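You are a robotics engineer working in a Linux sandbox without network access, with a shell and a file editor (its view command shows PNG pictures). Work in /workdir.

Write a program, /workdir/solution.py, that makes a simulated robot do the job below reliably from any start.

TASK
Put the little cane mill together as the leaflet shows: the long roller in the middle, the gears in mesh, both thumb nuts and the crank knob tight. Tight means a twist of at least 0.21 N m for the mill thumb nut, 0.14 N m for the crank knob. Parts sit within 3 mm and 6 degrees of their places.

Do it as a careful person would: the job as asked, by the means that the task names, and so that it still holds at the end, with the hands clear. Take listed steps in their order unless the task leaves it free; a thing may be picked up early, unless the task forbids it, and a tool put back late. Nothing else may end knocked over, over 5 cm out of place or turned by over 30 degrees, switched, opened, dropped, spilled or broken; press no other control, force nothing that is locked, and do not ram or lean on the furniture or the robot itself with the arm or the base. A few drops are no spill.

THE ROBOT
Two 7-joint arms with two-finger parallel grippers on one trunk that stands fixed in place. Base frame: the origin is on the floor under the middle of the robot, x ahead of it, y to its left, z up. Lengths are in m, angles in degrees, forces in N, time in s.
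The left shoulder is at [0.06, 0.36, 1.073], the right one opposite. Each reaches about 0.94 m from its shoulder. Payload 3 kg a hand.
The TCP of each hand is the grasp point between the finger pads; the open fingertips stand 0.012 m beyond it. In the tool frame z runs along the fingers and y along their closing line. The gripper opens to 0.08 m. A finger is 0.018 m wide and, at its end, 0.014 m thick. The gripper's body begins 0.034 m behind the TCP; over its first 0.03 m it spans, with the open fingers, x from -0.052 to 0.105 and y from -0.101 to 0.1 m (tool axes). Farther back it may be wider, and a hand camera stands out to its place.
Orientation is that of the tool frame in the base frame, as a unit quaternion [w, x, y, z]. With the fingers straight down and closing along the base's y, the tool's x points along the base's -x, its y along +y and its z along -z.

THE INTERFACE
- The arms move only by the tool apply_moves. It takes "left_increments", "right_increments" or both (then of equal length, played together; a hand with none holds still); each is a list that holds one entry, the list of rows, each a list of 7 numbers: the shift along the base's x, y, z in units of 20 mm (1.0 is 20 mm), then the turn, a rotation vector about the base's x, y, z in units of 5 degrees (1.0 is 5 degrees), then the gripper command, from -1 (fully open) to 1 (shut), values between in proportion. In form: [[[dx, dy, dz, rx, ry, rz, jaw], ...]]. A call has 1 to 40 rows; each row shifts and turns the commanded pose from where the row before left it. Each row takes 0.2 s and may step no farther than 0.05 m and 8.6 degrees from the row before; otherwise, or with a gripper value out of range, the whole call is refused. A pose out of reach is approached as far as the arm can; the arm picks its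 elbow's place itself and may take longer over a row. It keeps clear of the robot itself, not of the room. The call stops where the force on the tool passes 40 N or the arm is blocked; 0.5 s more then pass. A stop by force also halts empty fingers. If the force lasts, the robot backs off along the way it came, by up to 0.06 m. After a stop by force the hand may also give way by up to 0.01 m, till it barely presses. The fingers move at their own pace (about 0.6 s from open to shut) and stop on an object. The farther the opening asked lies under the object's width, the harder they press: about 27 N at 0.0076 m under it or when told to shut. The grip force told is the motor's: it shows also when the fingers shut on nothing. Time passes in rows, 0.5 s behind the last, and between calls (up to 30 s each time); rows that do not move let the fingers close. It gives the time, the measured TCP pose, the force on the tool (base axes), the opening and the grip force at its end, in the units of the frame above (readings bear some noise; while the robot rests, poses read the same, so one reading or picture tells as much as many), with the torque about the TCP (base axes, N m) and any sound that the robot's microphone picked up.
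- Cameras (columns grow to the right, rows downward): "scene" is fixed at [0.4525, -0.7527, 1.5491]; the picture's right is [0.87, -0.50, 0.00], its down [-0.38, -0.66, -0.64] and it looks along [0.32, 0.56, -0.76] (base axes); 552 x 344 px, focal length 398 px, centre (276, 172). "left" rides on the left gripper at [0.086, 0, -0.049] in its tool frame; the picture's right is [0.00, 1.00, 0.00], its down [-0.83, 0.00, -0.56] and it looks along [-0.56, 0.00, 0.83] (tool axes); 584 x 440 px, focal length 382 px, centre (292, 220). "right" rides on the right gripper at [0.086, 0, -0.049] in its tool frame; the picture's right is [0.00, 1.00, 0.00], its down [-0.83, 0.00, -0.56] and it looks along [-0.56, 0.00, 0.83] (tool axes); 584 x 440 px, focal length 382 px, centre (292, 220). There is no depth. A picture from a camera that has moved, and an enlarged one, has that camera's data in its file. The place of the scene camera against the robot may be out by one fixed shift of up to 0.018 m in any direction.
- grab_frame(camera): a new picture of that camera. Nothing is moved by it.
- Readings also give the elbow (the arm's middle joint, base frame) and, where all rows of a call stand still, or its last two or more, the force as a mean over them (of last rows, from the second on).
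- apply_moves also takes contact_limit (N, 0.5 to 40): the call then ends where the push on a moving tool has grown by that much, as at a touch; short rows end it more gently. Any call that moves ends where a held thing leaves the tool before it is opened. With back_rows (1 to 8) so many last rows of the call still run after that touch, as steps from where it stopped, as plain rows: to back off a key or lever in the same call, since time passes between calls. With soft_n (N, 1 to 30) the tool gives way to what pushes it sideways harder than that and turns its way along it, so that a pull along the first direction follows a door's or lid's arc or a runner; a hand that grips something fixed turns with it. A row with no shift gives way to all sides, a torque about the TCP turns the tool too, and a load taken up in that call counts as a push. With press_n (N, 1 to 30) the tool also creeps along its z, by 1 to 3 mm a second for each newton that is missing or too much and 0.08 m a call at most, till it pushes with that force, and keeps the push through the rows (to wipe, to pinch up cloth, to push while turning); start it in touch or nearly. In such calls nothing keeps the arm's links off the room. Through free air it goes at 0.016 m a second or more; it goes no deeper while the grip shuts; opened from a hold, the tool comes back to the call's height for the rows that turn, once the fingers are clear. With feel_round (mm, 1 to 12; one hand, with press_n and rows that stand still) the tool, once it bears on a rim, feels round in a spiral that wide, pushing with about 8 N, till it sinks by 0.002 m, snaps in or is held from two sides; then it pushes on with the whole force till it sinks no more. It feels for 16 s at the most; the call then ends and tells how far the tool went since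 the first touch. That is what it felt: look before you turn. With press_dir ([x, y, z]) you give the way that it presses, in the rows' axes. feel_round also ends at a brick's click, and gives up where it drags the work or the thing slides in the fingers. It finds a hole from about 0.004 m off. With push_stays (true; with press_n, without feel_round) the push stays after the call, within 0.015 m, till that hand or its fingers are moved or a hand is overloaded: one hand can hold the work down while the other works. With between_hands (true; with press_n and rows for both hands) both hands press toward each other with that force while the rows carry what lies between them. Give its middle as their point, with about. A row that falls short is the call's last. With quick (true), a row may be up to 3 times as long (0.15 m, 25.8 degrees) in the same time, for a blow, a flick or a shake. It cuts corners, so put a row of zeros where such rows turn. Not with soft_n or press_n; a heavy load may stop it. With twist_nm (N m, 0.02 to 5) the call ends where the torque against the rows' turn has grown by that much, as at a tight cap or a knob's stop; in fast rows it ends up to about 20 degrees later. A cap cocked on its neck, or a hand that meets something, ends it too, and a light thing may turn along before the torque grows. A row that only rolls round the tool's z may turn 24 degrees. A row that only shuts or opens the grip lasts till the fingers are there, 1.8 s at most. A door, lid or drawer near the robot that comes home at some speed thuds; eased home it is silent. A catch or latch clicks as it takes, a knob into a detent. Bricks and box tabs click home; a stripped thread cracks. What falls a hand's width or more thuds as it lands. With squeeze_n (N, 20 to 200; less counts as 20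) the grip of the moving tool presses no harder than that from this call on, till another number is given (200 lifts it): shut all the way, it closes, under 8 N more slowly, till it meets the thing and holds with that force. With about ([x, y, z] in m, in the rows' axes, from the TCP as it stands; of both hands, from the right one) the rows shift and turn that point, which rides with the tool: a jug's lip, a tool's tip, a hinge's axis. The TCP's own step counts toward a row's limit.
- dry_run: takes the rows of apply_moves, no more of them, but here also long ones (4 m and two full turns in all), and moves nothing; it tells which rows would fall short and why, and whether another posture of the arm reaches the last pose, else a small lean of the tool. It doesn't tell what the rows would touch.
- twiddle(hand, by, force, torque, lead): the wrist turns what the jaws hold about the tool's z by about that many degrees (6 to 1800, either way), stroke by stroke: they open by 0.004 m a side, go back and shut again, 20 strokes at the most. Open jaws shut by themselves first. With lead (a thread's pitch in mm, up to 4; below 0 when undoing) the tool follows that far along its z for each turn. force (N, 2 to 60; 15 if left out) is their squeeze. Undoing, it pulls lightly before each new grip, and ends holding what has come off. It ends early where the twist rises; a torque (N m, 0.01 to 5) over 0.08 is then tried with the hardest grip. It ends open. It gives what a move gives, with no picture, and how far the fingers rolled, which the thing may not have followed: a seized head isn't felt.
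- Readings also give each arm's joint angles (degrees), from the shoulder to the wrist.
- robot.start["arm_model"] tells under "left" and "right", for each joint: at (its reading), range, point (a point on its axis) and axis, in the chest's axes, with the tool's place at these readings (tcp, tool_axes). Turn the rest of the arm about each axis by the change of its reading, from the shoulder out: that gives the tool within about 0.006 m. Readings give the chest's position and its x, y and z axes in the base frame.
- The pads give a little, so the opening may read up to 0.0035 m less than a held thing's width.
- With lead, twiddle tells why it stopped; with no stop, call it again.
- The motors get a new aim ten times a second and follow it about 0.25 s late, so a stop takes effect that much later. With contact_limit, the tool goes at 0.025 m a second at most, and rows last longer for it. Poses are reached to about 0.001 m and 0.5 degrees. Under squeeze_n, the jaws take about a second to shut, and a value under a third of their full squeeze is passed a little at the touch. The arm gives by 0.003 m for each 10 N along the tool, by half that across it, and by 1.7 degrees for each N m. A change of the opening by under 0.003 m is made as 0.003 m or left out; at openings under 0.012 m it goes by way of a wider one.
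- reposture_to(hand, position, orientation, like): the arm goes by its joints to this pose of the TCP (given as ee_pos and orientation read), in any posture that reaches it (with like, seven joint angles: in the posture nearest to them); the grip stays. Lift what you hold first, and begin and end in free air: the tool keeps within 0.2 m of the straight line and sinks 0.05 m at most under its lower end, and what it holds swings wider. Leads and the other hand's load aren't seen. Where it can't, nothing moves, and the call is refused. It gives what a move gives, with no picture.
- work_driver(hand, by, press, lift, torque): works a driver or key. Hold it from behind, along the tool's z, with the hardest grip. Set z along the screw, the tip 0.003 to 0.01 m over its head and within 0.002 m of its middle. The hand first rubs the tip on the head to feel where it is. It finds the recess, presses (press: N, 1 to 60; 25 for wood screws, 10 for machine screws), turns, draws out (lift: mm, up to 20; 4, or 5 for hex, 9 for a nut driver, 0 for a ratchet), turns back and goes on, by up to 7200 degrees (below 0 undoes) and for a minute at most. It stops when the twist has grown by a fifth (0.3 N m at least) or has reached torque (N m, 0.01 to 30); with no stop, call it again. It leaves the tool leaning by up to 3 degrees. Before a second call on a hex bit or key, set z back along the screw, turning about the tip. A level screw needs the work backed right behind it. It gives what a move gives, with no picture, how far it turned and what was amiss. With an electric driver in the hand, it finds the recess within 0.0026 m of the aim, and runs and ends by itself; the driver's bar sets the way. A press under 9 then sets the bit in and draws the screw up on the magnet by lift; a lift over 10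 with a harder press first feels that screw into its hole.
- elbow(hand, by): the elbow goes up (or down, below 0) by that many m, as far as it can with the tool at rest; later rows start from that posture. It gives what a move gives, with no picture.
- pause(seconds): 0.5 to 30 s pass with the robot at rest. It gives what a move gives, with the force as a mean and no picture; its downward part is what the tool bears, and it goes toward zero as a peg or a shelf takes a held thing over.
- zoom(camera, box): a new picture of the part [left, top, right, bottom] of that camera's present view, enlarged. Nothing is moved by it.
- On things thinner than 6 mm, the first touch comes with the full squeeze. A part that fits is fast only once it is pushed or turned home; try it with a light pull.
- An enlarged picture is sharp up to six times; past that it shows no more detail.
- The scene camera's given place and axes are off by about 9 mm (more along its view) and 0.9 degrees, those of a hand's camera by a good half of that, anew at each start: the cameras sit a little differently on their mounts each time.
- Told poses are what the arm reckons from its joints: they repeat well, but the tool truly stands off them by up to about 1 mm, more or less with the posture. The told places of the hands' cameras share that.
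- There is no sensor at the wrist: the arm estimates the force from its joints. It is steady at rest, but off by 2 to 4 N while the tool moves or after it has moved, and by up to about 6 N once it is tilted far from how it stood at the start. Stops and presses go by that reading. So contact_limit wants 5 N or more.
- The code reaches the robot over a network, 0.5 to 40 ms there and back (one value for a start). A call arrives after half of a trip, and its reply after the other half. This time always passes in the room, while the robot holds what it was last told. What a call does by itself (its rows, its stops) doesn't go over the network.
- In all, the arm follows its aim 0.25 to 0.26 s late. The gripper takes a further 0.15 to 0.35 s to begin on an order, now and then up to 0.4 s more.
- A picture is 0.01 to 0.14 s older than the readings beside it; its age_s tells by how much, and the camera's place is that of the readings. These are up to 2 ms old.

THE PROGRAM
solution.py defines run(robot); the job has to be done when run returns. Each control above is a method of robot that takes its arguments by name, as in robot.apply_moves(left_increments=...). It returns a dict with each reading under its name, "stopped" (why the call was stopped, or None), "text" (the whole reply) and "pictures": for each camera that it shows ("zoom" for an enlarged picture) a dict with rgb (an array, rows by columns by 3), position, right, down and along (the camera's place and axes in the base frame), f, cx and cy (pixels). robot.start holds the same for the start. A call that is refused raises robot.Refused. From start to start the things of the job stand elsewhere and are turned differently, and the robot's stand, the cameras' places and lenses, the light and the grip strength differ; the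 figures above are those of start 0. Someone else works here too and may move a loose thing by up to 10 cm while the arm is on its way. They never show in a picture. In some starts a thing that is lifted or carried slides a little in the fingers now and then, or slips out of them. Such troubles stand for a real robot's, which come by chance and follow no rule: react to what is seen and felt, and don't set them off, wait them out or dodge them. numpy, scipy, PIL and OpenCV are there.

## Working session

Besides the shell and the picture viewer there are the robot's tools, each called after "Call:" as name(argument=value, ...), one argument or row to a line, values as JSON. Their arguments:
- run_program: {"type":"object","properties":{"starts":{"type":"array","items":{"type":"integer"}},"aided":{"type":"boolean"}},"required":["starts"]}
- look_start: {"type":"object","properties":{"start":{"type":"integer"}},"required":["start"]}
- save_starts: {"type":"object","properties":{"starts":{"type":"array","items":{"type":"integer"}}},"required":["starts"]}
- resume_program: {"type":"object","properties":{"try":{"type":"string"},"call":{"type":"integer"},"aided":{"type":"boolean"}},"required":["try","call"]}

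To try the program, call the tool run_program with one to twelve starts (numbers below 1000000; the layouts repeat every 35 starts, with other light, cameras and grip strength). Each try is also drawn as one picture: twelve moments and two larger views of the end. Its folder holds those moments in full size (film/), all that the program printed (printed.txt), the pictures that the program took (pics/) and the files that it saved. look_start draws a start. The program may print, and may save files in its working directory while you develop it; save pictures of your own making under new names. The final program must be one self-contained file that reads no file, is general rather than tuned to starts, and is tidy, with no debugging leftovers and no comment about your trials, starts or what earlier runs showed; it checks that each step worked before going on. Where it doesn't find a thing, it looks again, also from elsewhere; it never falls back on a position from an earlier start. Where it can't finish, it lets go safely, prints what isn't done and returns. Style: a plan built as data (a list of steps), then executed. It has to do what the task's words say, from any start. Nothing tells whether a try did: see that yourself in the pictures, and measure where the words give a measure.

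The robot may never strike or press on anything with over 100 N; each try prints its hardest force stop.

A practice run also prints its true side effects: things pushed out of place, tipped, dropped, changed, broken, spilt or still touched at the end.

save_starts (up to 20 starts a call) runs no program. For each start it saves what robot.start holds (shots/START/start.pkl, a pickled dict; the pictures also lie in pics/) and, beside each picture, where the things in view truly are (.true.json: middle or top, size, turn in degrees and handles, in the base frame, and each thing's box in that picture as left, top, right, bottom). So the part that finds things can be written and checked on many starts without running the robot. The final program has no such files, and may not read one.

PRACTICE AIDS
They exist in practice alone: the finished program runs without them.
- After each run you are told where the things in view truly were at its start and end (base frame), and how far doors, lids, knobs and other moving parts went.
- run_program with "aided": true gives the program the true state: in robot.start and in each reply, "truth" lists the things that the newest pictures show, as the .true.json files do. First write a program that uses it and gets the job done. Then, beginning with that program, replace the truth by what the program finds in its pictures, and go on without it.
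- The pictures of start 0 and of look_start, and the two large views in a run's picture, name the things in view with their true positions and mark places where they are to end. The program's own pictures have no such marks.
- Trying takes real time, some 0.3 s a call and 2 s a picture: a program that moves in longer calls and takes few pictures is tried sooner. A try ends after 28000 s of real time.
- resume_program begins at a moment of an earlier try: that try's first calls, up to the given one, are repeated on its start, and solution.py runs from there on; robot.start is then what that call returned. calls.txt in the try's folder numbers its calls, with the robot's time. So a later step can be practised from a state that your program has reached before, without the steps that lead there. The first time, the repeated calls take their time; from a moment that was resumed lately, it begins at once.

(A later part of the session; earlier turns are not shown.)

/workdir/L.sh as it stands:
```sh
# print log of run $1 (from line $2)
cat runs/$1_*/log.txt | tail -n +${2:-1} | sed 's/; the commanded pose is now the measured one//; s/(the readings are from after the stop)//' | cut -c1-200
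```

```bash
cd /workdir && sh L.sh 019
```

```text
 409    0.0 STEP 15 thumb nut at -100 mm, 120 mm up real 12
 415  553.5    fit take thumb nut 0.91 d [ 0.5  0.2 -1.1] [ 0. -0.  0.] [657.9 -375.9 735.0 y3.5 l0.0]
 419  558.4    grip w 29.4 F 27 [658.1 -375.8 750.1 y3 t0]
 424  564.8    fit gauge thumb nut 0.95 d [-0.1 -0.4  0.3] [ 0.1 -0.   0. ] [742.6 -92.0 881.5 y19.3 l0.3]
 425  564.8    fit refit base 0.68 d [-1.7 -2.2  2.6] [-0.4 -0.   0.9] [677.4 -49.8 731.2 y140.0 l0.4]
 427  569.6    ! apply_moves {'contact_limit': 9} stopped in row 11 (right hand): the force on the tool changed by as much as 
 427  569.6    lower short 0.1 dxy [0.3 1.1] dF [1.  0.7 1.2] [754.0 -113.1 874.0 y20 t1]
 434  580.9    stroke 210..-80 [753.4 -112.3 873.9 y-81 t0] [-6.6  4.3  0.3] T -0.03 -0.06
 442  594.2    ! apply_moves {'twist_nm': 0.25} stopped in row 14 (right hand): the torque grew by the amount asked; the co 
 442  594.2    stroke 210..-80 [753.6 -113.1 872.4 y-37 t0] [ 1.5  1.1 -0.1] T -0.06 -0.06
 449  605.0    stroke 210..-80 [753.4 -113.0 871.3 y-81 t0] [-1.3  1.8  2.3] T 0.05 0.07
 457  615.3    stroke 210..70 [753.1 -114.2 871.4 y69 t0] [-4.1  2.2  1.4] T 0.06 0.00
 465  624.5    stroke 210..70 [753.4 -113.6 870.8 y69 t0] [ 1.  -2.   2.3] T -0.02 0.02
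 472  632.8    stroke 210..70 [753.9 -113.0 869.6 y69 t0] [-0.6  5.9  1.9] T 0.01 0.00
 480  643.5    stroke 210..70 [753.6 -113.0 871.1 y70 t0] [-1.4  0.6  3.4] T -0.11 0.02
 488  654.2    stroke 210..70 [753.4 -113.2 869.1 y70 t0] [-0.1  4.1  2.5] T -0.01 -0.01
 496  663.3    stroke 210..70 [753.2 -114.0 868.4 y69 t0] [-1.4 -1.7  2.1] T 0.04 0.02
 504  673.0    stroke 210..70 [753.4 -113.8 868.3 y69 t0] [-4.4  1.8  2.5] T -0.07 -0.05
 509  680.2    stroke 210..70 [753.4 -113.4 868.1 y69 t0] [-5.1 -0.6  2.4] T -0.03 0.01
 517  689.3    ! apply_moves {'twist_nm': 0.25} stopped in row 6 (right hand): the torque grew by the amount asked; the com 
 517  689.3    stroke 210..70 [753.8 -114.3 867.6 y114 t0] [ 0.8 -1.   1.6] T -0.03 0.09
 529  699.7    tighten [-0.03 -0.03 -0.08 -0.01 -0.02  0.03  0.01  0.06  0.01] [753.4 -113.4 867.0 y-175 t0]
 542  710.5    tighten [ 0.06  0.12  0.06 -0.02  0.02 -0.01 -0.09 -0.16 -0.15] [752.8 -113.4 865.7 y-174 t0]
 546  714.2    fit __call__ thumb nut 0.87 d [-0.2  1.4  0.1] [-0.1  0.  -0. ] [752.9 -113.5 851.2 y20.0 l0.1]
 546  714.2 STEP 16 thumb nut at +100 mm, 120 mm up real 129
 550  722.6    fit take thumb nut 0.90 d [ 0.6 -0.3  1. ] [-0. -0. -0.] [659.5 -290.9 735.1 y12.7 l0.0]
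 555  727.5    grip w 28.5 F 27 [660.0 -291.2 750.6 y13 t0]
 558  732.4    fit gauge thumb nut 0.92 d [-0.5 -0.6  0.8] [-1.5  0.1  0. ] [600.3 12.7 884.7 y19.9 l1.6]
 559  732.4    fit refit base 0.60 d [ 1.1 -0.7 -0.5] [-0.3  0.6 -0. ] [678.1 -49.6 731.8 y140.0 l0.7]
 563  738.6    ! apply_moves {'contact_limit': 9} stopped in row 13 (right hand): the force on the tool changed by as much as 
 563  738.6    lower short 0.4 dxy [-0.2 -1. ] dF [-0.5 -4.1  0.5] [600.5 14.5 873.8 y20 t1]
 570  748.9    stroke 225..-65 [599.4 14.8 874.1 y-66 t0] [-4.5  1.5  1.3] T 0.03 0.13
 577  760.1    stroke 225..-65 [599.5 14.4 872.6 y-65 t0] [-0.7  1.1  3.3] T 0.10 -0.04
 585  772.4    stroke 225..-65 [599.7 14.4 872.1 y-65 t0] [0.1 2.6 1.1] T -0.04 -0.03
 591  783.1    stroke 225..-65 [599.7 14.4 870.8 y-65 t0] [-1.3  0.   2.2] T -0.01 -0.08
 598  793.1    stroke 210..70 [599.3 13.8 869.8 y69 t0] [-5.6  3.   2.1] T 0.02 0.07
 606  803.3    stroke 210..70 [599.6 14.0 868.9 y69 t0] [1.2 2.7 1.1] T 0.07 -0.02
 612  812.3    stroke 210..70 [599.3 13.8 869.0 y69 t0] [-1.2  1.4  2.2] T -0.01 -0.01
 617  819.5    stroke 210..70 [599.5 13.9 868.2 y69 t0] [-1.6  1.   1.5] T 0.02 0.01
 622  826.3    stroke 210..70 [599.6 14.3 867.9 y69 t0] [1.1 1.5 2. ] T 0.03 0.00
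 629  834.7    stroke 210..70 [599.3 13.4 867.2 y69 t0] [-5.6 -1.9  2.7] T 0.02 0.03
 635  842.8    stroke 210..70 [599.5 13.8 867.0 y69 t0] [-4.9 -2.4  3.1] T 0.06 -0.08
 642  851.1    ! apply_moves {'twist_nm': 0.25} stopped in row 4 (right hand): the torque grew by the amount asked; the com 
 642  851.1    stroke 210..70 [599.0 14.5 866.2 y166 t0] [-0.3  3.1  1.5] T 0.03 0.09
 656  862.7    tighten [-0.03  0.09  0.03  0.1   0.07  0.06 -0.09 -0.11 -0.19] [600.2 14.4 866.7 y-174 t0]
 671  874.6    tighten [0.   0.17 0.3  0.3  0.26 0.33 0.28 0.27 0.24] [600.0 14.2 866.1 y-174 t0]
 674  877.3    fit __call__ thumb nut 0.86 d [-0.6 -0.4  0.4] [ 0.1 -0.4 -0. ] [599.5 14.6 851.1 y20.0 l0.4]
 674  877.3 STEP 17 gear at -42 mm, 128 mm up real 259
 680  891.4    fit take gear 0.95 d [ 0.4  0.3 -1.5] [-0.   0.  -0.1] [655.7 214.6 733.3 y-97.3 l0.0]
 685  896.9    grip w 46.8 F 27 [655.8 214.9 751.0 y-22 t10]
 690  903.1    fit gauge gear 1.00 d [ 0.6 -1.7 -0. ] [ 0.3  0.2 -0.4] [692.7 -97.4 921.8 y-115.4 l0.7]
 691  903.1    fit refit base 0.57 d [ 0.1  2.2 -1.8] [-0.2  0.4 -1.6] [677.0 -50.2 728.6 y138.4 l0.5]
 692  903.1    fit sight short roller 0.96 d [ 1.4  0.1 -1.6] [ 0.   0.  -0.1] [708.5 -78.4 750.2 y-26.7 l0.0]
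 696  909.5    lower short 4.5 dxy [-0.4  0.5] dF [-3.   0.2  0.4] [709.0 -76.0 879.1 y-41 t10]
 698  912.3    ! apply_moves {'contact_limit': 9} stopped in row 8 (left hand): the force on the tool changed by as much as w 
 698  912.3    lower short 0.4 dxy [-0.4  0.4] dF [1.6 0.  1.4] [709.0 -76.1 875.0 y-41 t10]
 701  915.0    fit __call__ gear 0.98 d [-0.3 -0.1  0.7] [0.1 0.2 0.2] [707.3 -77.5 857.5 y-116.4 l0.3]
 701  915.0 STEP 18 gear at +42 mm, 128 mm up real 285
 706  924.0    fit take gear 0.99 d [-0.7 -0.2 -1.5] [ 0.   0.  -0.1] [665.4 298.9 733.1 y-7.3 l0.0]
 710  928.8    grip w 46.8 F 27 [665.0 299.2 749.8 y8 t0]
 714  934.7    fit gauge gear 0.98 d [ 1.  -1.5  0.4] [ 0.2  0.3 -0. ] [611.1 -61.1 904.9 y-56.8 l0.7]
 715  934.7    fit refit base 0.58 d [ 0.3  2.1 -0.1] [-0.2  0.6  1.5] [676.5 -51.0 729.2 y139.8 l0.6]
 716  934.7    fit sight short roller 0.97 d [ 1.2  0.6 -1.5] [ 0.   0.  -1.9] [644.2 -23.4 750.3 y-27.1 l0.0]
 720  941.5    lower short 5.1 dxy [-1.  -0.9] dF [ 0.1  0.7 -0.6] [642.2 -22.2 878.2 y-12 t0]
 722  946.0    ! apply_moves {'contact_limit': 9} stopped in row 6 (left hand): the force on the tool changed by as much as w 
 722  946.0    lower short 0.7 dxy [-0.8 -0.5] dF [-0.8 -1.   1.4] [643.5 -21.6 873.8 y-40 t0]
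 725  949.0    fit __call__ gear 0.99 d [0.3 0.2 0.7] [ 0.2  0.  -0.2] [643.2 -23.5 857.5 y-55.4 l0.2]
 725  949.0 STEP 19 gear at +0 mm, 128 mm up real 310
 730  955.3    fit take gear 0.99 d [ 1.2 -1.  -1.3] [ 0.   0.  -0.1] [645.9 130.1 733.4 y-7.3 l0.0]
 735  960.8    grip w 46.8 F 27 [645.6 130.6 749.4 y7 t1]
 740  966.3    fit gauge gear 1.00 d [ 0.8 -0.9  0.4] [0.2 0.  0.1] [687.0 -28.9 914.5 y-40.0 l0.5]
 741  966.3    fit refit base 0.63 d [ 0.  -0.8  0.4] [ 0.4 -0.7 -0.1] [673.3 -49.4 729.2 y139.7 l0.8]
 742  966.3    fit sight long roller 0.85 d [-0.2 -0.  -1.4] [ 0.  -0.  -1.8] [675.3 -49.8 750.8 y-42.1 l0.0]
 745  972.2    lower short 17.3 dxy [-0.  -0.3] dF [-1.  -0.6 -0.1] [675.0 -48.3 890.1 y-28 t1]
 747  975.8    ! apply_moves {'contact_limit': 9} stopped in row 11 (left hand): the force on the tool changed by as much as  
 747  975.8    lower short 0.6 dxy [ 0.2 -0.1] dF [0.2 0.9 1.5] [675.2 -48.1 873.4 y-26 t1]
 750  978.8    fit __call__ gear 0.98 d [-0.3  0.   0.3] [ 0.1 -0.1 -0.1] [675.3 -49.7 857.5 y-40.4 l0.2]
 750  978.8 STEP 20 crank at +0 mm, 142 mm up real 333
 756  988.8    fit take crank 0.82 d [ 1.4  0.3 -1.9] [-0.  -0.  -0.2] [810.9 -279.8 733.6 y-90.8 l0.0]
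 761  994.3    grip w 22.8 F 27 [811.2 -279.3 748.6 y-91 t0]
 766 1002.4    fit gauge crank 0.93 d [-0.8  0.3  1.6] [ 0.  -0.1 -0. ] [675.1 -49.8 916.3 y49.8 l0.5]
 767 1002.4    fit refit base 0.59 d [-1.8 -1.3  1.6] [ 0.  -0.   0.5] [677.5 -50.1 730.9 y140.2 l0.0]
 768 1002.4    fit sight long roller 0.82 d [-0.2  0.4 -0.7] [-0.  0. -2.] [677.8 -49.7 753.2 y-41.9 l0.0]
 772 1008.6    lower short 3.6 dxy [-0.2  0. ] dF [ 0.3  0.4 -1.1] [677.8 -49.4 889.9 y48 t1]
 774 1011.6    ! apply_moves {'contact_limit': 9} stopped in row 7 (right hand): the force on the tool changed by as much as  
 774 1011.6    lower short -0.2 dxy [0.1 0.2] dF [-2.   1.4  0.1] [678.1 -49.2 886.1 y50 t0]
 777 1014.5    fit __call__ crank 0.63 d [1.4 0.5 0.8] [-0.8  2.8 -0.9] [677.8 -49.4 873.7 y49.2 l2.9]
 777 1014.5 END real 359
```

```bash
cd /workdir && wc -l src/*.py z_dev.py && cat mk.sh go.sh L.sh && cat src/a_head.py src/b_shapes.py
```

```text
   82 src/a_head.py
  161 src/b_shapes.py
  274 src/c_vision.py
  199 src/d_hand.py
  201 src/e_bench.py
  132 src/f_tow.py
  147 src/g_handling.py
  142 src/h_steps.py
   39 src/p_plan.py
   85 z_dev.py
 1462 total
cat src/[a-y]_*.py "$@" > solution.py
# sh go.sh [run step] [until] : build dev solution; prints the call to resume from
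if [ -n "$2" ]; then R="('$1',$2)"; python3 -c "
import pickle,glob;f=glob.glob('/workdir/runs/$1_*')[0];print(f,'call',pickle.load(open(f+'/s%02d.pkl'%$2,'rb'))['n'])"; else R=None; fi
touch extra.py; (cat extra.py; echo "def run(robot): dev_run(robot,$R,${3:-99},globals().get('then'))") > tmp/tail.py
sh mk.sh z_dev.py tmp/tail.py && python3 -c "import ast;ast.parse(open('solution.py').read())"
# print log of run $1 (from line $2)
cat runs/$1_*/log.txt | tail -n +${2:-1} | sed 's/; the commanded pose is now the measured one//; s/(the readings are from after the stop)//' | cut -c1-200
"""Assembles the little cane mill as its leaflet shows.

Every part is found with a hand camera by fitting its edges, is measured again in the
fingers, and is set down relative to the mill as the same camera sees it.
Part dimensions are in mm; everything else is in m, degrees and N.
"""
import itertools
from dataclasses import dataclass, field

import cv2
import numpy as np
from scipy.optimize import least_squares
from scipy.spatial import cKDTree
from scipy.spatial.transform import Rotation

MM = 0.001
UP = np.array([0.0, 0.0, 1.0])


class Trouble(Exception):
    """A step did not work out."""


# ---------------------------------------------------------------- poses

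def turn(axis, degrees):
    """Rotation matrix about 'x', 'y' or 'z'."""
    return Rotation.from_euler(axis, degrees, degrees=True).as_matrix()


def frame(position=(0, 0, 0), rotation=np.eye(3)):
    pose = np.eye(4)
    pose[:3, :3], pose[:3, 3] = rotation, position
    return pose


def flat(x, y, z, yaw=0.0):
    return frame((x, y, z), turn('z', yaw))


def shifted(pose, shift):
    return frame(pose[:3, 3] + shift, pose[:3, :3])


def inverse(pose):
    return frame(-pose[:3, :3].T @ pose[:3, 3], pose[:3, :3].T)


def apply(pose, points):
    return np.asarray(points) @ pose[:3, :3].T + pose[:3, 3]


def yaw_of(pose):
    return float(np.degrees(np.arctan2(pose[1, 0], pose[0, 0])))


def upright(pose):
    return flat(*pose[:3, 3], yaw_of(pose))


def lean_of(pose):
    """Angle between a part's axis and the vertical."""
    return float(np.degrees(np.arccos(np.clip(pose[2, 2], -1, 1))))


def heading(degrees):
    return np.array([np.cos(np.radians(degrees)), np.sin(np.radians(degrees)), 0.0])


def wrap(angle, period=360.0):
    return (angle + period / 2) % period - period / 2


def unit(vectors):
    return vectors / np.maximum(np.linalg.norm(vectors, axis=-1, keepdims=True), 1e-12)


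def apart(a, b):
    """Horizontal distance of two poses."""
    return float(np.linalg.norm(a[:2, 3] - b[:2, 3]))


# ---------------------------------------------------------------- the parts

def ring(radius, z, x=0.0):
    """Points and tangents along a level circle."""
    angles = np.linspace(0, 2 * np.pi, int(np.clip(5 * radius, 20, 72)), endpoint=False)
    out = np.stack([np.cos(angles), np.sin(angles), 0 * angles], 1)
    return np.hstack([(radius * out + [x, 0, z]) * MM, np.cross(UP, out)])


def line(start, end, spacing=2.0):
    """Points and tangents along a straight edge."""
    start, end = np.array(start, float), np.array(end, float)
    count = max(2, int(np.linalg.norm(end - start) / spacing))
    points = start + (np.arange(count)[:, None] + 0.5) / count * (end - start)
    return np.hstack([points * MM, np.tile(unit(end - start), (count, 1))])


def loop(corners, z, spacing=2.0):
    return np.vstack([line((*a, z), (*b, z), spacing) for a, b in zip(corners, corners[1:] + corners[:1])])


def oblong(half_x, half_y, z, spacing=2.0):
    return loop([(half_x, half_y), (-half_x, half_y), (-half_x, -half_y), (half_x, -half_y)], z, spacing)


def square_end(low, high):
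    """Edges of a roller's square with its chamfered end."""
    corners = list(itertools.product((-1, 1), repeat=2))
    return [oblong(4.9, 4.9, high, 0.7), oblong(3.4, 3.4, high + 2.5, 0.7),
            *[line((4.9 * i, 4.9 * j, low), (4.9 * i, 4.9 * j, high), 1.0) for i, j in corners]]


def teeth(z):
    flank = [(16.3, -2.95), (21.0, -2.2), (24.2, -1.1), (24.2, 1.1), (21.0, 2.2), (16.3, 2.95)]
    return loop([tuple(turn('z', 30 * k)[:2, :2] @ p) for k in range(12) for p in flank], z)


@dataclass(eq=False)
class Shape:
    """A rigid part, with its origin under its axis.

    top: the level edges by which it is searched for; more: its other edges;
    drums: (x, radius, low, high); boxes: (low corner, high corner);
    period: the turn about its axis after which it looks the same (0 if round);
    hue: range of its top's hue in degrees (None for bare steel), sampled at the points in skin;
    convincing: the share of its edges that a picture has to show.
    """
    name: str
    top: list
    more: list = field(default_factory=list)
    drums: list = field(default_factory=list)
    boxes: list = field(default_factory=list)
    period: float = 0
    hue: tuple = None
    skin: np.ndarray = None
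    convincing: float = 0.6

    def __post_init__(self):
        self.top = np.vstack(self.top)
        self.height = self.top[0, 2]
        self.edges = np.vstack([self.top, *self.more])
        self.drums = np.reshape(self.drums, (-1, 4)) * MM
        self.boxes = np.reshape(self.boxes, (-1, 2, 3)) * MM
        hull = [ring(r / MM, z / MM, x / MM)[::2, :3] for x, r, low, high in self.drums
                for z in np.linspace(low, high, 2 + int((high - low) / 0.008))]
        for low, high in self.boxes:
            grid = [np.linspace(a, b, 2 + int((b - a) / 0.008)) for a, b in zip(low, high)]
            hull.append(np.array(list(itertools.product(*grid))))
        self.hull = np.vstack(hull)
        self.radius = np.linalg.norm(self.top[:, :2], axis=1).max()
        self.round_top = np.abs((self.top[:, :3] * self.top[:, 3:]).sum(1)).max() < 1e-6

    def outline(self, eye):
        """All edges, with the drums' sides as they show from the eye (in the part's frame)."""
        found = [self.edges]
        for x, radius, low, high in self.drums:
            distance = np.hypot(eye[0] - x, eye[1])
            if distance > 1.5 * radius:
                for side in (-1, 1):
                    angle = np.arctan2(eye[1], eye[0] - x) + side * np.arccos(radius / distance)
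                    foot = np.array([x + radius * np.cos(angle), radius * np.sin(angle), 0])
                    found.append(line((foot + low * UP) / MM, (foot + high * UP) / MM, 1.5))
        return np.vstack(found)

    def hides(self, points, eye, give=0.25 * MM):
        """Which points lie behind this part, seen from the eye (all in the part's frame)."""
        rays = eye - points
        rays = np.where(np.abs(rays) < 1e-9, 1e-9, rays)
        hidden = np.zeros(len(points), bool)
        for x, radius, low, high in self.drums:
            ends = np.sort((np.array([[low + give], [high - give]]) - points[:, 2]) / rays[:, 2], axis=0)
            first, last = np.maximum(ends[0], 0), np.minimum(ends[1], 1)
            start = points[:, :2] - [x, 0]
            nearest = np.clip(-(start * rays[:, :2]).sum(1) / (rays[:, :2] ** 2).sum(1), first, last)
            miss = np.linalg.norm(start + nearest[:, None] * rays[:, :2], axis=1)
            hidden |= (first < last) & (miss < radius - give)
        for low, high in self.boxes:
            a, b = (low + give - points) / rays, (high - give - points) / rays
            hidden |= np.maximum(np.minimum(a, b).max(1), 0) < np.minimum(np.maximum(a, b).min(1), 1)
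        return hidden


GREEN, BRASS, RED, WOOD, BLUE = (95, 175), (28, 72), (-25, 15), (10, 48), (190, 240)
PITCH, STUD = 42, 100
HOLES = (-PITCH, 0, PITCH)

BASE = Shape(
    'base', [oblong(66, 18, 30), *[ring(10.17, 30, x) for x in HOLES]],
    [oblong(119.4, 54.4, 17.6, 8), *[ring(3.1, 138, x) for x in (-STUD, STUD)]],
    drums=[(x, *size) for x in (-STUD, STUD) for size in ((5, 18, 118.5), (3.7, 119, 136))],
    boxes=[((-119.5, -54.5, 0), (119.5, 54.5, 17.5)), ((-66, -18, 18), (66, 18, 30)),
           ((-82, -55, 18), (82, -51, 24)), ((-82, 51, 18), (82, 55, 24))],
    period=180, hue=GREEN, skin=oblong(60, 14, 30, 8))
BUSH = Shape(
    'bush', [ring(12.5, 18), ring(8.25, 18)], [ring(13, 17.5), ring(13, 10)],
    drums=[(0, 13, 10, 17.5), (0, 10, 1, 10)], hue=BRASS, skin=ring(10.4, 18))
ROLLER_EDGES = [ring(20, 84.1), ring(7, 85), ring(7, 103.5), ring(20, 16)]
ROLLER_DRUMS = [(0, 20, 15.7, 84.2), (0, 19.4, 84.2, 85), (0, 7, 85, 103.5), (0, 7, 1, 15)]
SHORT_ROLLER = Shape(
    'short roller', [ring(19.2, 85)], ROLLER_EDGES + square_end(105, 120.2),
    drums=ROLLER_DRUMS, boxes=[((-4.9, -4.9, 104), (4.9, 4.9, 120.2)), ((-3.5, -3.5, 120), (3.5, 3.5, 122.7))],
    period=90, convincing=0.5)
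LONG_ROLLER = Shape(
    'long roller', [ring(19.2, 85)], ROLLER_EDGES + square_end(105, 132.2) + [ring(2, 147.6)],
    drums=ROLLER_DRUMS + [(0, 2.8, 135, 147.3)],
    boxes=[((-4.9, -4.9, 104), (4.9, 4.9, 132.2)), ((-3.5, -3.5, 132), (3.5, 3.5, 134.7))], period=90, convincing=0.5)
SPACER = Shape('spacer', [ring(10, 92), ring(5.4, 92)], [ring(10, 0)], drums=[(0, 10, 0, 92)])
PLATE = Shape(
    'top plate', [oblong(116, 20, 10, 3), *[ring(10.27, 10, x) for x in HOLES],
                  *[ring(5.63, 10, x) for x in (-STUD, STUD)]], [oblong(116, 20, 0, 6)],
    boxes=[((-116, -20, 0), (116, 20, 10))], period=180, hue=GREEN, skin=oblong(110, 16, 10, 8), convincing=0.7)
NUT = Shape(
    'thumb nut', [ring(14.75, 14), ring(5, 14)], [ring(4.1, 13.1)],
    drums=[(0, 14.9, 2.5, 14)], hue=BRASS, skin=ring(10, 14))
GEAR = Shape(
    'gear', [teeth(14), oblong(5.15, 5.15, 14, 1)],
    boxes=[((-17, -17, 0), (17, 17, 13.5)), ((-24, -9, 0), (24, 9, 13.5)), ((-9, -24, 0), (9, 24, 13.5))], period=90)
CRANK = Shape(
    'crank', [ring(11.7, 15), oblong(5.15, 5.15, 15, 1), line((13, 7.2, 15), (66, 7.2, 15)),
              line((13, -7.2, 15), (66, -7.2, 15))], [ring(8.5, 64.2, 74)],
    drums=[(0, 12, 0, 14.7), (74, 10.4, 21, 55)], boxes=[((11, -8, 7), (82, 8, 14.7)), ((68, -6, 55), (80, 6, 64))],
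    period=360, hue=WOOD, skin=ring(5, 55, 74))
KNOB = Shape(
    'crank knob', [ring(11, 16.8)], [ring(13.8, 14)],
    drums=[(0, 13.9, 0.5, 14)], hue=RED, skin=ring(7, 16.8))


@dataclass(eq=False)
class Thing:
    shape: Shape
    pose: np.ndarray

    @property
    def hull(self):
        return apply(self.pose, self.shape.hull)



    @property
    def top(self):
        return apply(self.pose, self.shape.top[:, :3])
```

```bash
cd /workdir && cat src/c_vision.py
```

```text
# ---------------------------------------------------------------- seeing

def edge_field(tone, blur):
    """Thin edges as doubled-angle vectors, spread by blur px; a clean edge has length 1."""
    dx, dy = (cv2.Sobel(tone, cv2.CV_32F, *order) / 8 for order in ((1, 0), (0, 1)))
    channel = (dx * dx + dy * dy).argmax(2)[..., None]
    dx, dy = (np.take_along_axis(d, channel, 2)[..., 0] for d in (dx, dy))
    size = np.hypot(dx, dy) + 1e-9
    floor = max(2.2 * float(np.median(size)), 0.004)
    thin = cv2.Canny((dx * 2e4).astype(np.int16), (dy * 2e4).astype(np.int16),
                     floor * 2e4, floor * 3e4, L2gradient=True) > 0
    weight = thin / (size + floor) / size
    vectors = np.dstack([(dx * dx - dy * dy) * weight, 2 * dx * dy * weight])
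    return cv2.GaussianBlur(vectors, (0, 0), blur) * (blur * 2.5)


def doubled(tangents):
    """The doubled-angle vectors of the normals to these image tangents."""
    x, y = tangents[..., 0], tangents[..., 1]
    return np.stack([y * y - x * x, -2 * x * y], -1)


def sample(image, pixels, border=cv2.BORDER_CONSTANT):
    pixels = (pixels - 0.5).astype(np.float32)
    return cv2.remap(image, pixels[..., 0], pixels[..., 1], cv2.INTER_LINEAR, borderMode=border)


def has_hue(rgb, hue, saturation=0.25):
    hsv = cv2.cvtColor(np.asarray(rgb, np.float32) / 255, cv2.COLOR_RGB2HSV)
    return ((hsv[..., 0] - hue[0]) % 360 < hue[1] - hue[0]) & (hsv[..., 1] > saturation) & (hsv[..., 2] > 0.06)


class View:
    """A picture with its camera; mount is the camera's true pose in its told frame, blockers stand in its way."""

    def __init__(self, picture, mount=np.eye(4), blockers=()):
        self.rgb, self.blockers = np.ascontiguousarray(picture['rgb']), blockers
        left, _, right = np.linalg.svd(np.array([picture['right'], picture['down'], picture['along']]).T)
        self.told = frame(picture['position'], left @ right)
        self.pose = self.told @ mount
        self.f, self.centre = picture['f'], np.array([picture['cx'], picture['cy']])
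        self.size = np.array(self.rgb.shape[1::-1])
        self.tone = cv2.GaussianBlur(np.sqrt(self.rgb.astype(np.float32) / 255), (0, 0), 0.9)

    @property
    def eye(self):
        return self.pose[:3, 3]

    def project(self, points):
        local = (points - self.eye) @ self.pose[:3, :3]
        return self.centre + self.f * local[..., :2] / np.maximum(local[..., 2:], 1e-3)

    def on_level(self, pixels, z):
        rays = np.insert((pixels - self.centre) / self.f, 2, 1.0, axis=-1) @ self.pose[:3, :3].T
        return self.eye + rays * (z - self.eye[2]) / rays[..., 2:]

    def shows(self, points, margin=3):
        pixels = self.project(points)
        return ((pixels > margin) & (pixels < self.size - margin)).all(-1)

    def unhidden(self, points, things):
        """Which points neither these things nor the blockers hide."""
        free = np.ones(len(points), bool)
        for thing in [*things, *self.blockers]:
            back = inverse(thing.pose)
            free[free] = ~thing.shape.hides(apply(back, points[free]), apply(back, self.eye))
        return free

    def clearly_shows(self, points, others=(), margin=15):
        return bool(self.shows(points, margin).all() and self.unhidden(points, others).all())

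    def scale(self, points):
        """Pixels per metre at these points."""
        return self.f / float(np.median((points - self.eye) @ self.pose[:3, 2]))

    def trace(self, edges):
        """Image points and image tangents of edges."""
        pixels = self.project(edges[..., :3])
        return pixels, unit(self.project(edges[..., :3] + 1e-4 * edges[..., 3:]) - pixels)

    def visible(self, things, others=()):
        """The things' edges that lie in the picture and that neither they nor the others hide."""
        edges = np.vstack([carried(t.pose, t.shape.outline(apply(inverse(t.pose), self.eye))) for t in things])
        edges = edges[self.shows(edges[:, :3])]
        return edges[self.unhidden(edges[:, :3], [*things, *others])]

    def crossings(self, edges, window):
        """The picture's edges across each model edge: pixels, normals, offsets and strengths."""
        pixels, tangents = self.trace(edges)
        normals = tangents[:, ::-1] * [1, -1]
        steps = np.arange(-np.ceil(window) - 1.5, np.ceil(window) + 1.6, 0.5)
        across = pixels[:, None] + steps[:, None] * normals[:, None]
        profile = sum(sample(self.tone, across + k * tangents[:, None], cv2.BORDER_REPLICATE) for k in (-1.2, 0, 1.2))
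        slope = np.linalg.norm(profile[:, 3:] - profile[:, :-3], axis=2) / 4.5
        before, here, after = slope[:, :-2], slope[:, 1:-1], slope[:, 2:]
        offsets = steps[2:-3] + 0.25 + 0.25 * (before - after) / np.minimum(before - 2 * here + after, -1e-9)
        peaks = (here >= before) & (here > after) & (here > 0.005)
        return pixels, normals, np.where(peaks, offsets, 0), peaks * here / (here + 0.02)

    def coloured(self, thing):
        """Whether the picture has the part's colour where the part would be."""
        if thing.shape.hue is None:
            return True
        points = apply(thing.pose, thing.shape.skin[:, :3])
        points = points[self.shows(points)]
        return len(points) > 0 and has_hue(sample(self.rgb, self.project(points)[None]), thing.shape.hue, 0.12).mean() > 0.45


def carried(pose, edges):
    return np.hstack([apply(pose, edges[:, :3]), edges[:, 3:] @ pose[:3, :3].T])


def nudges(pivot, steps):
    """Rigid motions from rows of (shift, rotation vector) in the pivot's frame."""
    steps = np.atleast_2d(steps)
    local = np.tile(np.eye(4), (len(steps), 1, 1))
    local[:, :3, :3], local[:, :3, 3] = Rotation.from_rotvec(steps[:, 3:]).as_matrix(), steps[:, :3]
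    return pivot @ local @ inverse(pivot)


def in_si(six):
    """Three lengths in mm and three angles in degrees, as m and radians."""
    return np.array(six, float) * ([MM] * 3 + [np.pi / 180] * 3)


def sweep(view, edges, pivot, span, grain):
    """The step on a grid within +-span that lays the edges best on the picture's."""
    edges = edges[::1 + len(edges) // 250]
    local = apply(inverse(pivot), edges[:, :3])
    levers = [1, 1, 1] + [np.sqrt(np.mean(np.delete(local, k, 1) ** 2) * 2) for k in range(3)]
    counts = [int(np.ceil(s * lever / grain)) for s, lever in zip(span, levers)]
    while np.prod([2 * c + 1 for c in counts]) > 20000:
        counts, grain = [int(np.ceil(c * 0.8 - 0.2)) for c in counts], grain / 0.8
    steps = np.array(list(itertools.product(*[np.linspace(-s, s, 2 * c + 1) if c else [0.0]
                                              for s, c in zip(span, counts)])))
    moves = nudges(pivot, steps)
    points = edges[:, :3] @ moves[:, :3, :3].transpose(0, 2, 1) + moves[:, None, :3, 3]
    vectors = edge_field(view.tone, max(1.0, 0.6 * grain * view.scale(edges[:, :3])))
    scores = (sample(vectors, view.project(points)) * doubled(view.trace(edges)[1])).sum(2).mean(1)
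    scores -= 0.02 * ((steps / np.maximum(span, 1e-9)) ** 2).sum(1)
    return steps[scores.argmax()]


def pick_crossings(offsets, strengths, expected, spread):
    """For each model edge the picture's edge that suits best: its offset and its weight."""
    worth = strengths * np.exp(-0.5 * ((offsets - expected[:, None]) / spread) ** 2)
    best = worth.argmax(1)[:, None]
    return np.take_along_axis(offsets, best, 1)[:, 0], np.take_along_axis(worth, best, 1)[:, 0]


def fit(view, things, pivot, slack, span=(0,) * 6, others=(), grain=0.6):
    """Moves the things as one body till their edges lie on the picture's.

    slack is how far the body may be expected to be off and span how far it is searched for, both as
    three shifts (mm) and three turns (degrees) in the pivot's frame. Returns the motion and the share
    of the edges that were found.
    """
    def edges_after(step):
        motion = nudges(pivot, step)[0]
        edges = view.visible([Thing(t.shape, motion @ t.pose) for t in things], others)
        return carried(inverse(motion), edges)

    def pixels_at(edges, steps):
        moves = nudges(pivot, steps)
        return view.project(edges[:, :3] @ moves[:, :3, :3].transpose(0, 2, 1) + moves[:, None, :3, 3])

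    step, slack = np.zeros(6), np.maximum(in_si(slack), 1e-7)
    edges = edges_after(step)
    if len(edges) < 15:
        return np.eye(4), 0.0
    if any(span):
        step = sweep(view, edges, pivot, in_si(span), grain * MM)
    per_mm = view.scale(edges[:, :3]) * MM
    for spread in (max(1.5, 0.6 * per_mm), max(1.0, 0.3 * per_mm), max(0.7, 0.13 * per_mm)):
        edges = edges_after(step)
        if len(edges) < 15:
            return np.eye(4), 0.0
        start, normals, offsets, strengths = view.crossings(carried(nudges(pivot, step)[0], edges), 3 * spread)
        for _ in range(6):
            places = ((pixels_at(edges, np.vstack([step, step + 1e-6 * np.eye(6)])) - start) * normals).sum(2)
            seen, weights = pick_crossings(offsets, strengths, places[0], spread)
            slopes = (places[1:] - places[0]).T / 1e-6 * slack
            weights = weights / spread ** 2 * min(1.0, 150 / len(edges))
            normal = slopes.T @ (slopes * weights[:, None]) + np.eye(6)
            step = step + slack * np.linalg.solve(normal, slopes.T @ (weights * (seen - places[0])) - step / slack)
    hits = (np.abs(offsets - places[0][:, None]) < 1.3 * spread) & (strengths > 0.3)
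    return nudges(pivot, step)[0], float(hits.any(1).mean())


def settle(view, thing, slack, span=(0,) * 6, others=(), grain=0.6):
    """fit for one part, about the middle of its top: the part as seen and the share of edges found."""
    pivot = thing.pose @ frame(thing.shape.height * UP)
    motion, share = fit(view, [thing], pivot, slack, span, others, grain)
    return Thing(thing.shape, motion @ thing.pose), share


def candidates(view, shape, level, most=8, cell=0.8 * MM):
    """Poses at which the picture, seen from above, resembles the top of a part standing at that level."""
    z = level + shape.height
    corners = view.size * np.array([(i, j) for i in np.linspace(0, 1, 9) for j in np.linspace(0, 1, 9)])
    ground = view.on_level(corners, z)
    ground = ground[view.shows(ground, -1) & (np.linalg.norm(ground - view.eye, axis=1) < 2.6 * (view.eye[2] - z))]
    if len(ground) < 4:
        return []
    cell = max(cell, shape.radius / 60)
    low, high = ground[:, :2].min(0), ground[:, :2].max(0)
    xs, ys = np.meshgrid(np.arange(low[0], high[0], cell), np.arange(low[1], high[1], cell))
    points = np.dstack([xs, ys, 0 * xs + z])
    vectors = edge_field(sample(view.tone, view.project(points), cv2.BORDER_REPLICATE), 1.1)
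    vectors *= view.shows(points)[..., None]
    half = int(shape.radius / cell) + 2
    yaws = [0.0] if shape.round_top else np.arange(0, shape.period, np.degrees(2.2 * cell / shape.radius))
    best, best_yaw = np.full(xs.shape, -1.0, np.float32), np.zeros(xs.shape)
    for yaw in yaws:
        edges = carried(flat(0, 0, 0, yaw), shape.top)
        stencil = np.zeros((2 * half + 1, 2 * half + 1, 2), np.float32)
        column, row = np.round(edges[:, :2] / cell + half).astype(int).T
        np.add.at(stencil, (row, column), doubled(edges[:, 3:5]) / len(edges))
        score = sum(cv2.filter2D(vectors[..., k], -1, stencil[..., k], borderType=cv2.BORDER_CONSTANT) for k in (0, 1))
        best_yaw[score > best] = yaw
        best = np.maximum(best, score)
    found = []
    for _ in range(4 * most):
        spot = np.unravel_index(best.argmax(), best.shape)
        if best[spot] < 0.2 or len(found) == most:
            break
        thing = Thing(shape, flat(xs[spot], ys[spot], level, best_yaw[spot]))
        if view.coloured(thing):
            found.append((thing, float(best[spot])))
        best[np.hypot(xs - xs[spot], ys - ys[spot]) < 0.012] = -1
    return found




def overlap(one, other):
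    """Whether two parts would take up the same room."""
    return cKDTree(one.hull).query(other.hull, distance_upper_bound=0.004)[0].min() < 0.004 and \
        apart(one.pose, other.pose) < 0.8 * max(one.shape.radius, other.shape.radius) + 0.004


def adjust_mount(views, things, steady):
    """The camera's mount and the parts' poses that suit all these pictures best, and the misfit in px.

    The first views, steady in number, differ by the last joint alone; for the others the arm may stand a little off.
    """
    sightings = []
    for (number, view), (index, thing) in itertools.product(enumerate(views), enumerate(things)):
        if view.shows(thing.top).mean() > 0.6:
            seen, share = settle(view, thing, (6, 6, 4, 1, 1, 2), (11, 11, 0, 0, 0, 0))
            if share > 0.6:
                edges = view.visible([seen])[::2]
                pixels, normals, offsets, strengths = view.crossings(edges, 2)
                offset, weight = pick_crossings(offsets, strengths, np.zeros(len(edges)), 1.0)
                sightings.append((number, index, apply(inverse(seen.pose), edges[:, :3]),
                                  pixels + offset[:, None] * normals, normals * np.sqrt(weight)[:, None]))
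    wobbles = np.outer([0.1 if n < steady else 1 for n in range(len(views))], in_si((0.5,) * 3 + (0.15,) * 3))

    def unpack(values):
        mount, arm, parts = np.split(values, [6, 6 + wobbles.size])
        mount = nudges(np.eye(4), mount * in_si((5, 5, 6, 0.5, 0.5, 0.5)))[0]
        for view, wobble in zip(views, nudges(np.eye(4), arm.reshape(-1, 6) * wobbles)):
            view.pose = view.told @ wobble @ mount
        return mount, [Thing(t.shape, t.pose @ flat(*own[:3] * 0.01, own[3] * 3))
                       for t, own in zip(things, parts.reshape(-1, 4))]

    def misfit(values):
        moved = unpack(values)[1]
        errors = [((views[number].project(apply(moved[index].pose, points)) - pixels) * normals).sum(1)
                  for number, index, points, pixels, normals in sightings]
        return np.concatenate([values, *[error / (1 + error ** 2) ** 0.25 for error in errors]])

    values = least_squares(misfit, np.zeros(6 + wobbles.size + 4 * len(things)), ftol=1e-4).x
    return *unpack(values), float(np.median(np.abs(misfit(values))))
```

```bash
cd /workdir && cat src/d_hand.py
```

```text
# ---------------------------------------------------------------- the hands

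FINGERS_DOWN = np.diag([-1.0, 1.0, -1.0])
WIDEST = 0.08
HAND_BOXES = np.array([
    ((-24, -102, -100), (24, 102, -34)), ((70, -16, -85), (109, 16, -45)), ((20, -8, -100), (80, 8, -66)),
    ((-53, -17, -90), (-20, 17, -42)), ((-45, -45, -210), (45, 45, -98))]) * MM
WRIST_REACH = 0.703


def tool_axes(yaw, tilt=0.0):
    """Fingers down; at yaw 0 the camera is on the robot's side, and tilt swings the tips away from it."""
    return turn('z', yaw) @ turn('y', -tilt) @ FINGERS_DOWN


def finger_boxes(width):
    half = width / 2 / MM
    one = [((-9, half, -6), (9, half + 14, 12)), ((-10.5, half, -34), (10.5, half + 26, -6))]
    other = [((low[0], -high[1], low[2]), (high[0], -low[1], high[2])) for low, high in one]
    return np.array(one + other) * MM


def clearance(tool, width, points):
    """The least distance from the hand at this pose to the points."""
    local = apply(inverse(tool), points)
    local = local[np.abs(local).max(1) < 0.25][:, None]
    boxes = np.vstack([HAND_BOXES, finger_boxes(width)])
    outside = np.maximum(boxes[:, 0] - local, local - boxes[:, 1])
    distance = np.linalg.norm(np.maximum(outside, 0), axis=2) + np.minimum(outside.max(2), 0)
    return float(distance.min(initial=0.1))


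class Hand:
    """One arm with its gripper and its camera."""

    def __init__(self, robot, name):
        self.robot, self.name = robot, name
        self.side = 1 if name == 'left' else -1
        self.shoulder = np.array(robot.start['chest position']) + robot.start['arm_model'][name]['point'][0]
        self.read(robot.start)
        self.aim, self.opening = self.pose, WIDEST
        self.mount = np.eye(4)
        self.lens = inverse(self.pose) @ View(robot.start['pictures'][name]).told
        self.sensor = View(robot.start['pictures'][name])
        self.held = None

    def read(self, reply):
        w, *xyz = reply[self.name + '_orientation']
        self.pose = frame(reply[self.name + '_ee_pos'], Rotation.from_quat([*xyz, w]).as_matrix())
        self.force = np.array(reply[self.name + '_ft_force'])
        self.torque = np.array(reply[self.name + '_ft_torque'])
        self.width = reply[self.name + '_width']

    @property
    def position(self):
        return self.pose[:3, 3]

    @property
    def load(self):
        """The held part where it is now."""
        return Thing(self.held.shape, self.pose @ self.held.pose)

    @property
    def blockers(self):
        return [Thing(Shape('fingers', [ring(1, 0)], boxes=finger_boxes(self.width) / MM), self.pose)]

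    @property
    def bulk(self):
        """Points all over the hand and its load, in the tool's frame."""
        own = Shape('hand', [ring(1, 0)], boxes=np.vstack([HAND_BOXES[:-1], finger_boxes(self.width)]) / MM).hull
        return np.vstack([own, self.held.hull]) if self.held else own

    def stretch(self, tool):
        """How far the wrist would be from the shoulder."""
        axis = tool[:3, 2]
        span = tool[:3, 3] - 0.207 * axis - self.shoulder
        along = span @ axis
        return float(np.hypot(along, np.linalg.norm(span - along * axis) - 0.088))

    def swing_and_yaw(self, tool):
        """An orientation as a lean and then a yaw, the yaw counted within the last joint's range."""
        axis = np.cross(-UP, tool[:3, 2])
        swing = unit(axis) * np.arctan2(np.linalg.norm(axis), -tool[2, 2])
        yaw = yaw_of(Rotation.from_rotvec(-swing).as_matrix() @ tool[:3, :3] @ FINGERS_DOWN)
        middle = self.middle_yaw(tool)
        return turn('z', -yaw) @ swing, middle + wrap(yaw - middle)

    def middle_yaw(self, tool):
        span = tool[:3, 3] - 0.207 * tool[:3, 2] - self.shoulder
        return float(np.degrees(np.arctan2(span[1], span[0]))) - 45 * self.side

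    def strain(self, tool):
        """0 for an easy pose, 1 or more for one beyond the arm's reach or the wrist's range."""
        twist = abs(self.swing_and_yaw(tool)[1] - self.middle_yaw(tool))
        return max(0.0, 1 + (self.stretch(tool) - WRIST_REACH) / 0.04, 1 + (twist - 150) / 40)

    def stations(self, start, end, pace, spin):
        """Poses from start to end, a row apart, eased at both ends if the way is long."""
        (swing0, yaw0), (swing1, yaw1) = self.swing_and_yaw(start), self.swing_and_yaw(end)
        shift = end[:3, 3] - start[:3, 3]
        angle = np.hypot(np.degrees(np.linalg.norm(swing1 - swing0)), yaw1 - yaw0)
        rows = max(1, int(np.ceil(max(np.linalg.norm(shift) / pace, angle / spin))))
        weights = np.ones(rows) if rows < 2 or pace < 0.01 else np.r_[0.5, np.ones(rows - 1), 0.5]
        return [frame(start[:3, 3] + s * shift, turn('z', yaw0 + s * (yaw1 - yaw0))
                      @ Rotation.from_rotvec(swing0 + s * (swing1 - swing0)).as_matrix() @ FINGERS_DOWN)
                for s in np.cumsum(weights) / weights.sum()]

    def play(self, poses, **options):
        """Sends the hand through these poses, one a row. Returns why it stopped, or None."""
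        for first in range(0, len(poses), 40):
            way = [self.aim, *poses[first:first + 40]]
            rows = [[*((b[:3, 3] - a[:3, 3]) / 0.02),
                     *(Rotation.from_matrix(b[:3, :3] @ a[:3, :3].T).as_rotvec(degrees=True) / 5),
                     1 - 2 * self.opening / WIDEST] for a, b in zip(way, way[1:])]
            reply = self.robot.apply_moves(**{self.name + '_increments': [np.array(rows).tolist()]}, **options)
            self.aim = way[-1]
            self.take_note(reply)
            if reply['stopped']:
                return reply['stopped']
        return None

    def take_note(self, reply):
        self.read(reply)
        self.reply = reply
        if reply['stopped'] or np.linalg.norm(self.position - self.aim[:3, 3]) > 0.015:
            self.aim = self.pose
        if self.held and 'left the tool' in (reply['stopped'] or ''):
            raise Dropped(self.held.shape.name)

    def go(self, *waypoints, pace=0.04, spin=8.0, **options):
        poses = [self.aim]
        for waypoint in waypoints:
            if not np.allclose(poses[-1], waypoint, atol=1e-5):
                poses += self.stations(poses[-1], waypoint, pace, spin)
        return self.play(poses[1:], **options)

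    def move(self, *waypoints, **options):
        """A move through free air, which has to arrive."""
        stopped = self.go(*waypoints, **options)
        off = inverse(waypoints[-1]) @ self.pose
        if stopped or np.linalg.norm(off[:3, 3]) > 0.015 or Rotation.from_matrix(off[:3, :3]).magnitude() > 0.06:
            raise Trouble(f'the {self.name} hand did not get where it was sent')

    def home_in(self, *waypoints, **options):
        """A move that also takes out what the arm sags or lags at its end."""
        self.move(*waypoints, **options)
        goal = waypoints[-1]
        for _ in range(2):
            if np.linalg.norm((goal[:3, 3] - self.position) * [1, 1, 0.5]) > 0.3 * MM:
                self.aim = self.pose
                self.play([goal])

    def rise(self, height, **options):
        self.move(shifted(self.aim, height * UP), **options)

    def roll_to(self, yaw, spin=22, **options):
        """Turns the upright hand about its own axis, in the long rows that a pure roll may take."""
        angle = yaw - self.swing_and_yaw(self.aim)[1]
        shares = np.linspace(0, 1, 2 + int(abs(angle) / spin))[1:]
        return self.play([self.aim @ flat(0, 0, 0, -share * angle) for share in shares], **options)

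    def jaws(self, opening):
        self.opening = float(np.clip(opening, 0, WIDEST))
        self.play([self.aim])

    def let_go(self, opening):
        """Takes the strain off the arm, so that it doesn't spring, and opens the fingers."""
        self.held = None
        if np.linalg.norm(self.position - self.aim[:3, 3]) > 0.5 * MM:
            self.play([self.pose])
        self.jaws(opening)

    def camera_at(self, tool):
        self.sensor.pose = tool @ self.lens @ self.mount
        return self.sensor

    def look(self, points=None, margin=0.004, most=5.0):
        """A picture, enlarged round the points if there are any."""
        box = None
        if points is not None:
            pixels, size = self.camera_at(self.pose).project(points), self.sensor.size
            border = margin * self.sensor.scale(points)
            low, high = np.clip(pixels.min(0) - border, 0, size), np.clip(pixels.max(0) + border, 0, size)
            half = size / 2 * max(((high - low) / size).max(), 1 / most)
            middle = np.clip((low + high) / 2, half, size - half)
            box = [int(round(v)) for v in (*(middle - half), *(middle + half))] if half[0] < 0.46 * size[0] else None
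        reply = self.robot.zoom(camera=self.name, box=box) if box else self.robot.grab_frame(camera=self.name)
        return View(next(iter(reply['pictures'].values())), self.mount, self.blockers)

    def facing(self, point, yaw, tilt, distance):
        """The tool pose that puts the point in the middle of the picture at that distance."""
        axes = tool_axes(yaw, tilt)
        return frame(point - axes @ apply(self.lens, distance * UP), axes)


class Dropped(Trouble):
    """The part is no longer in the fingers."""
```

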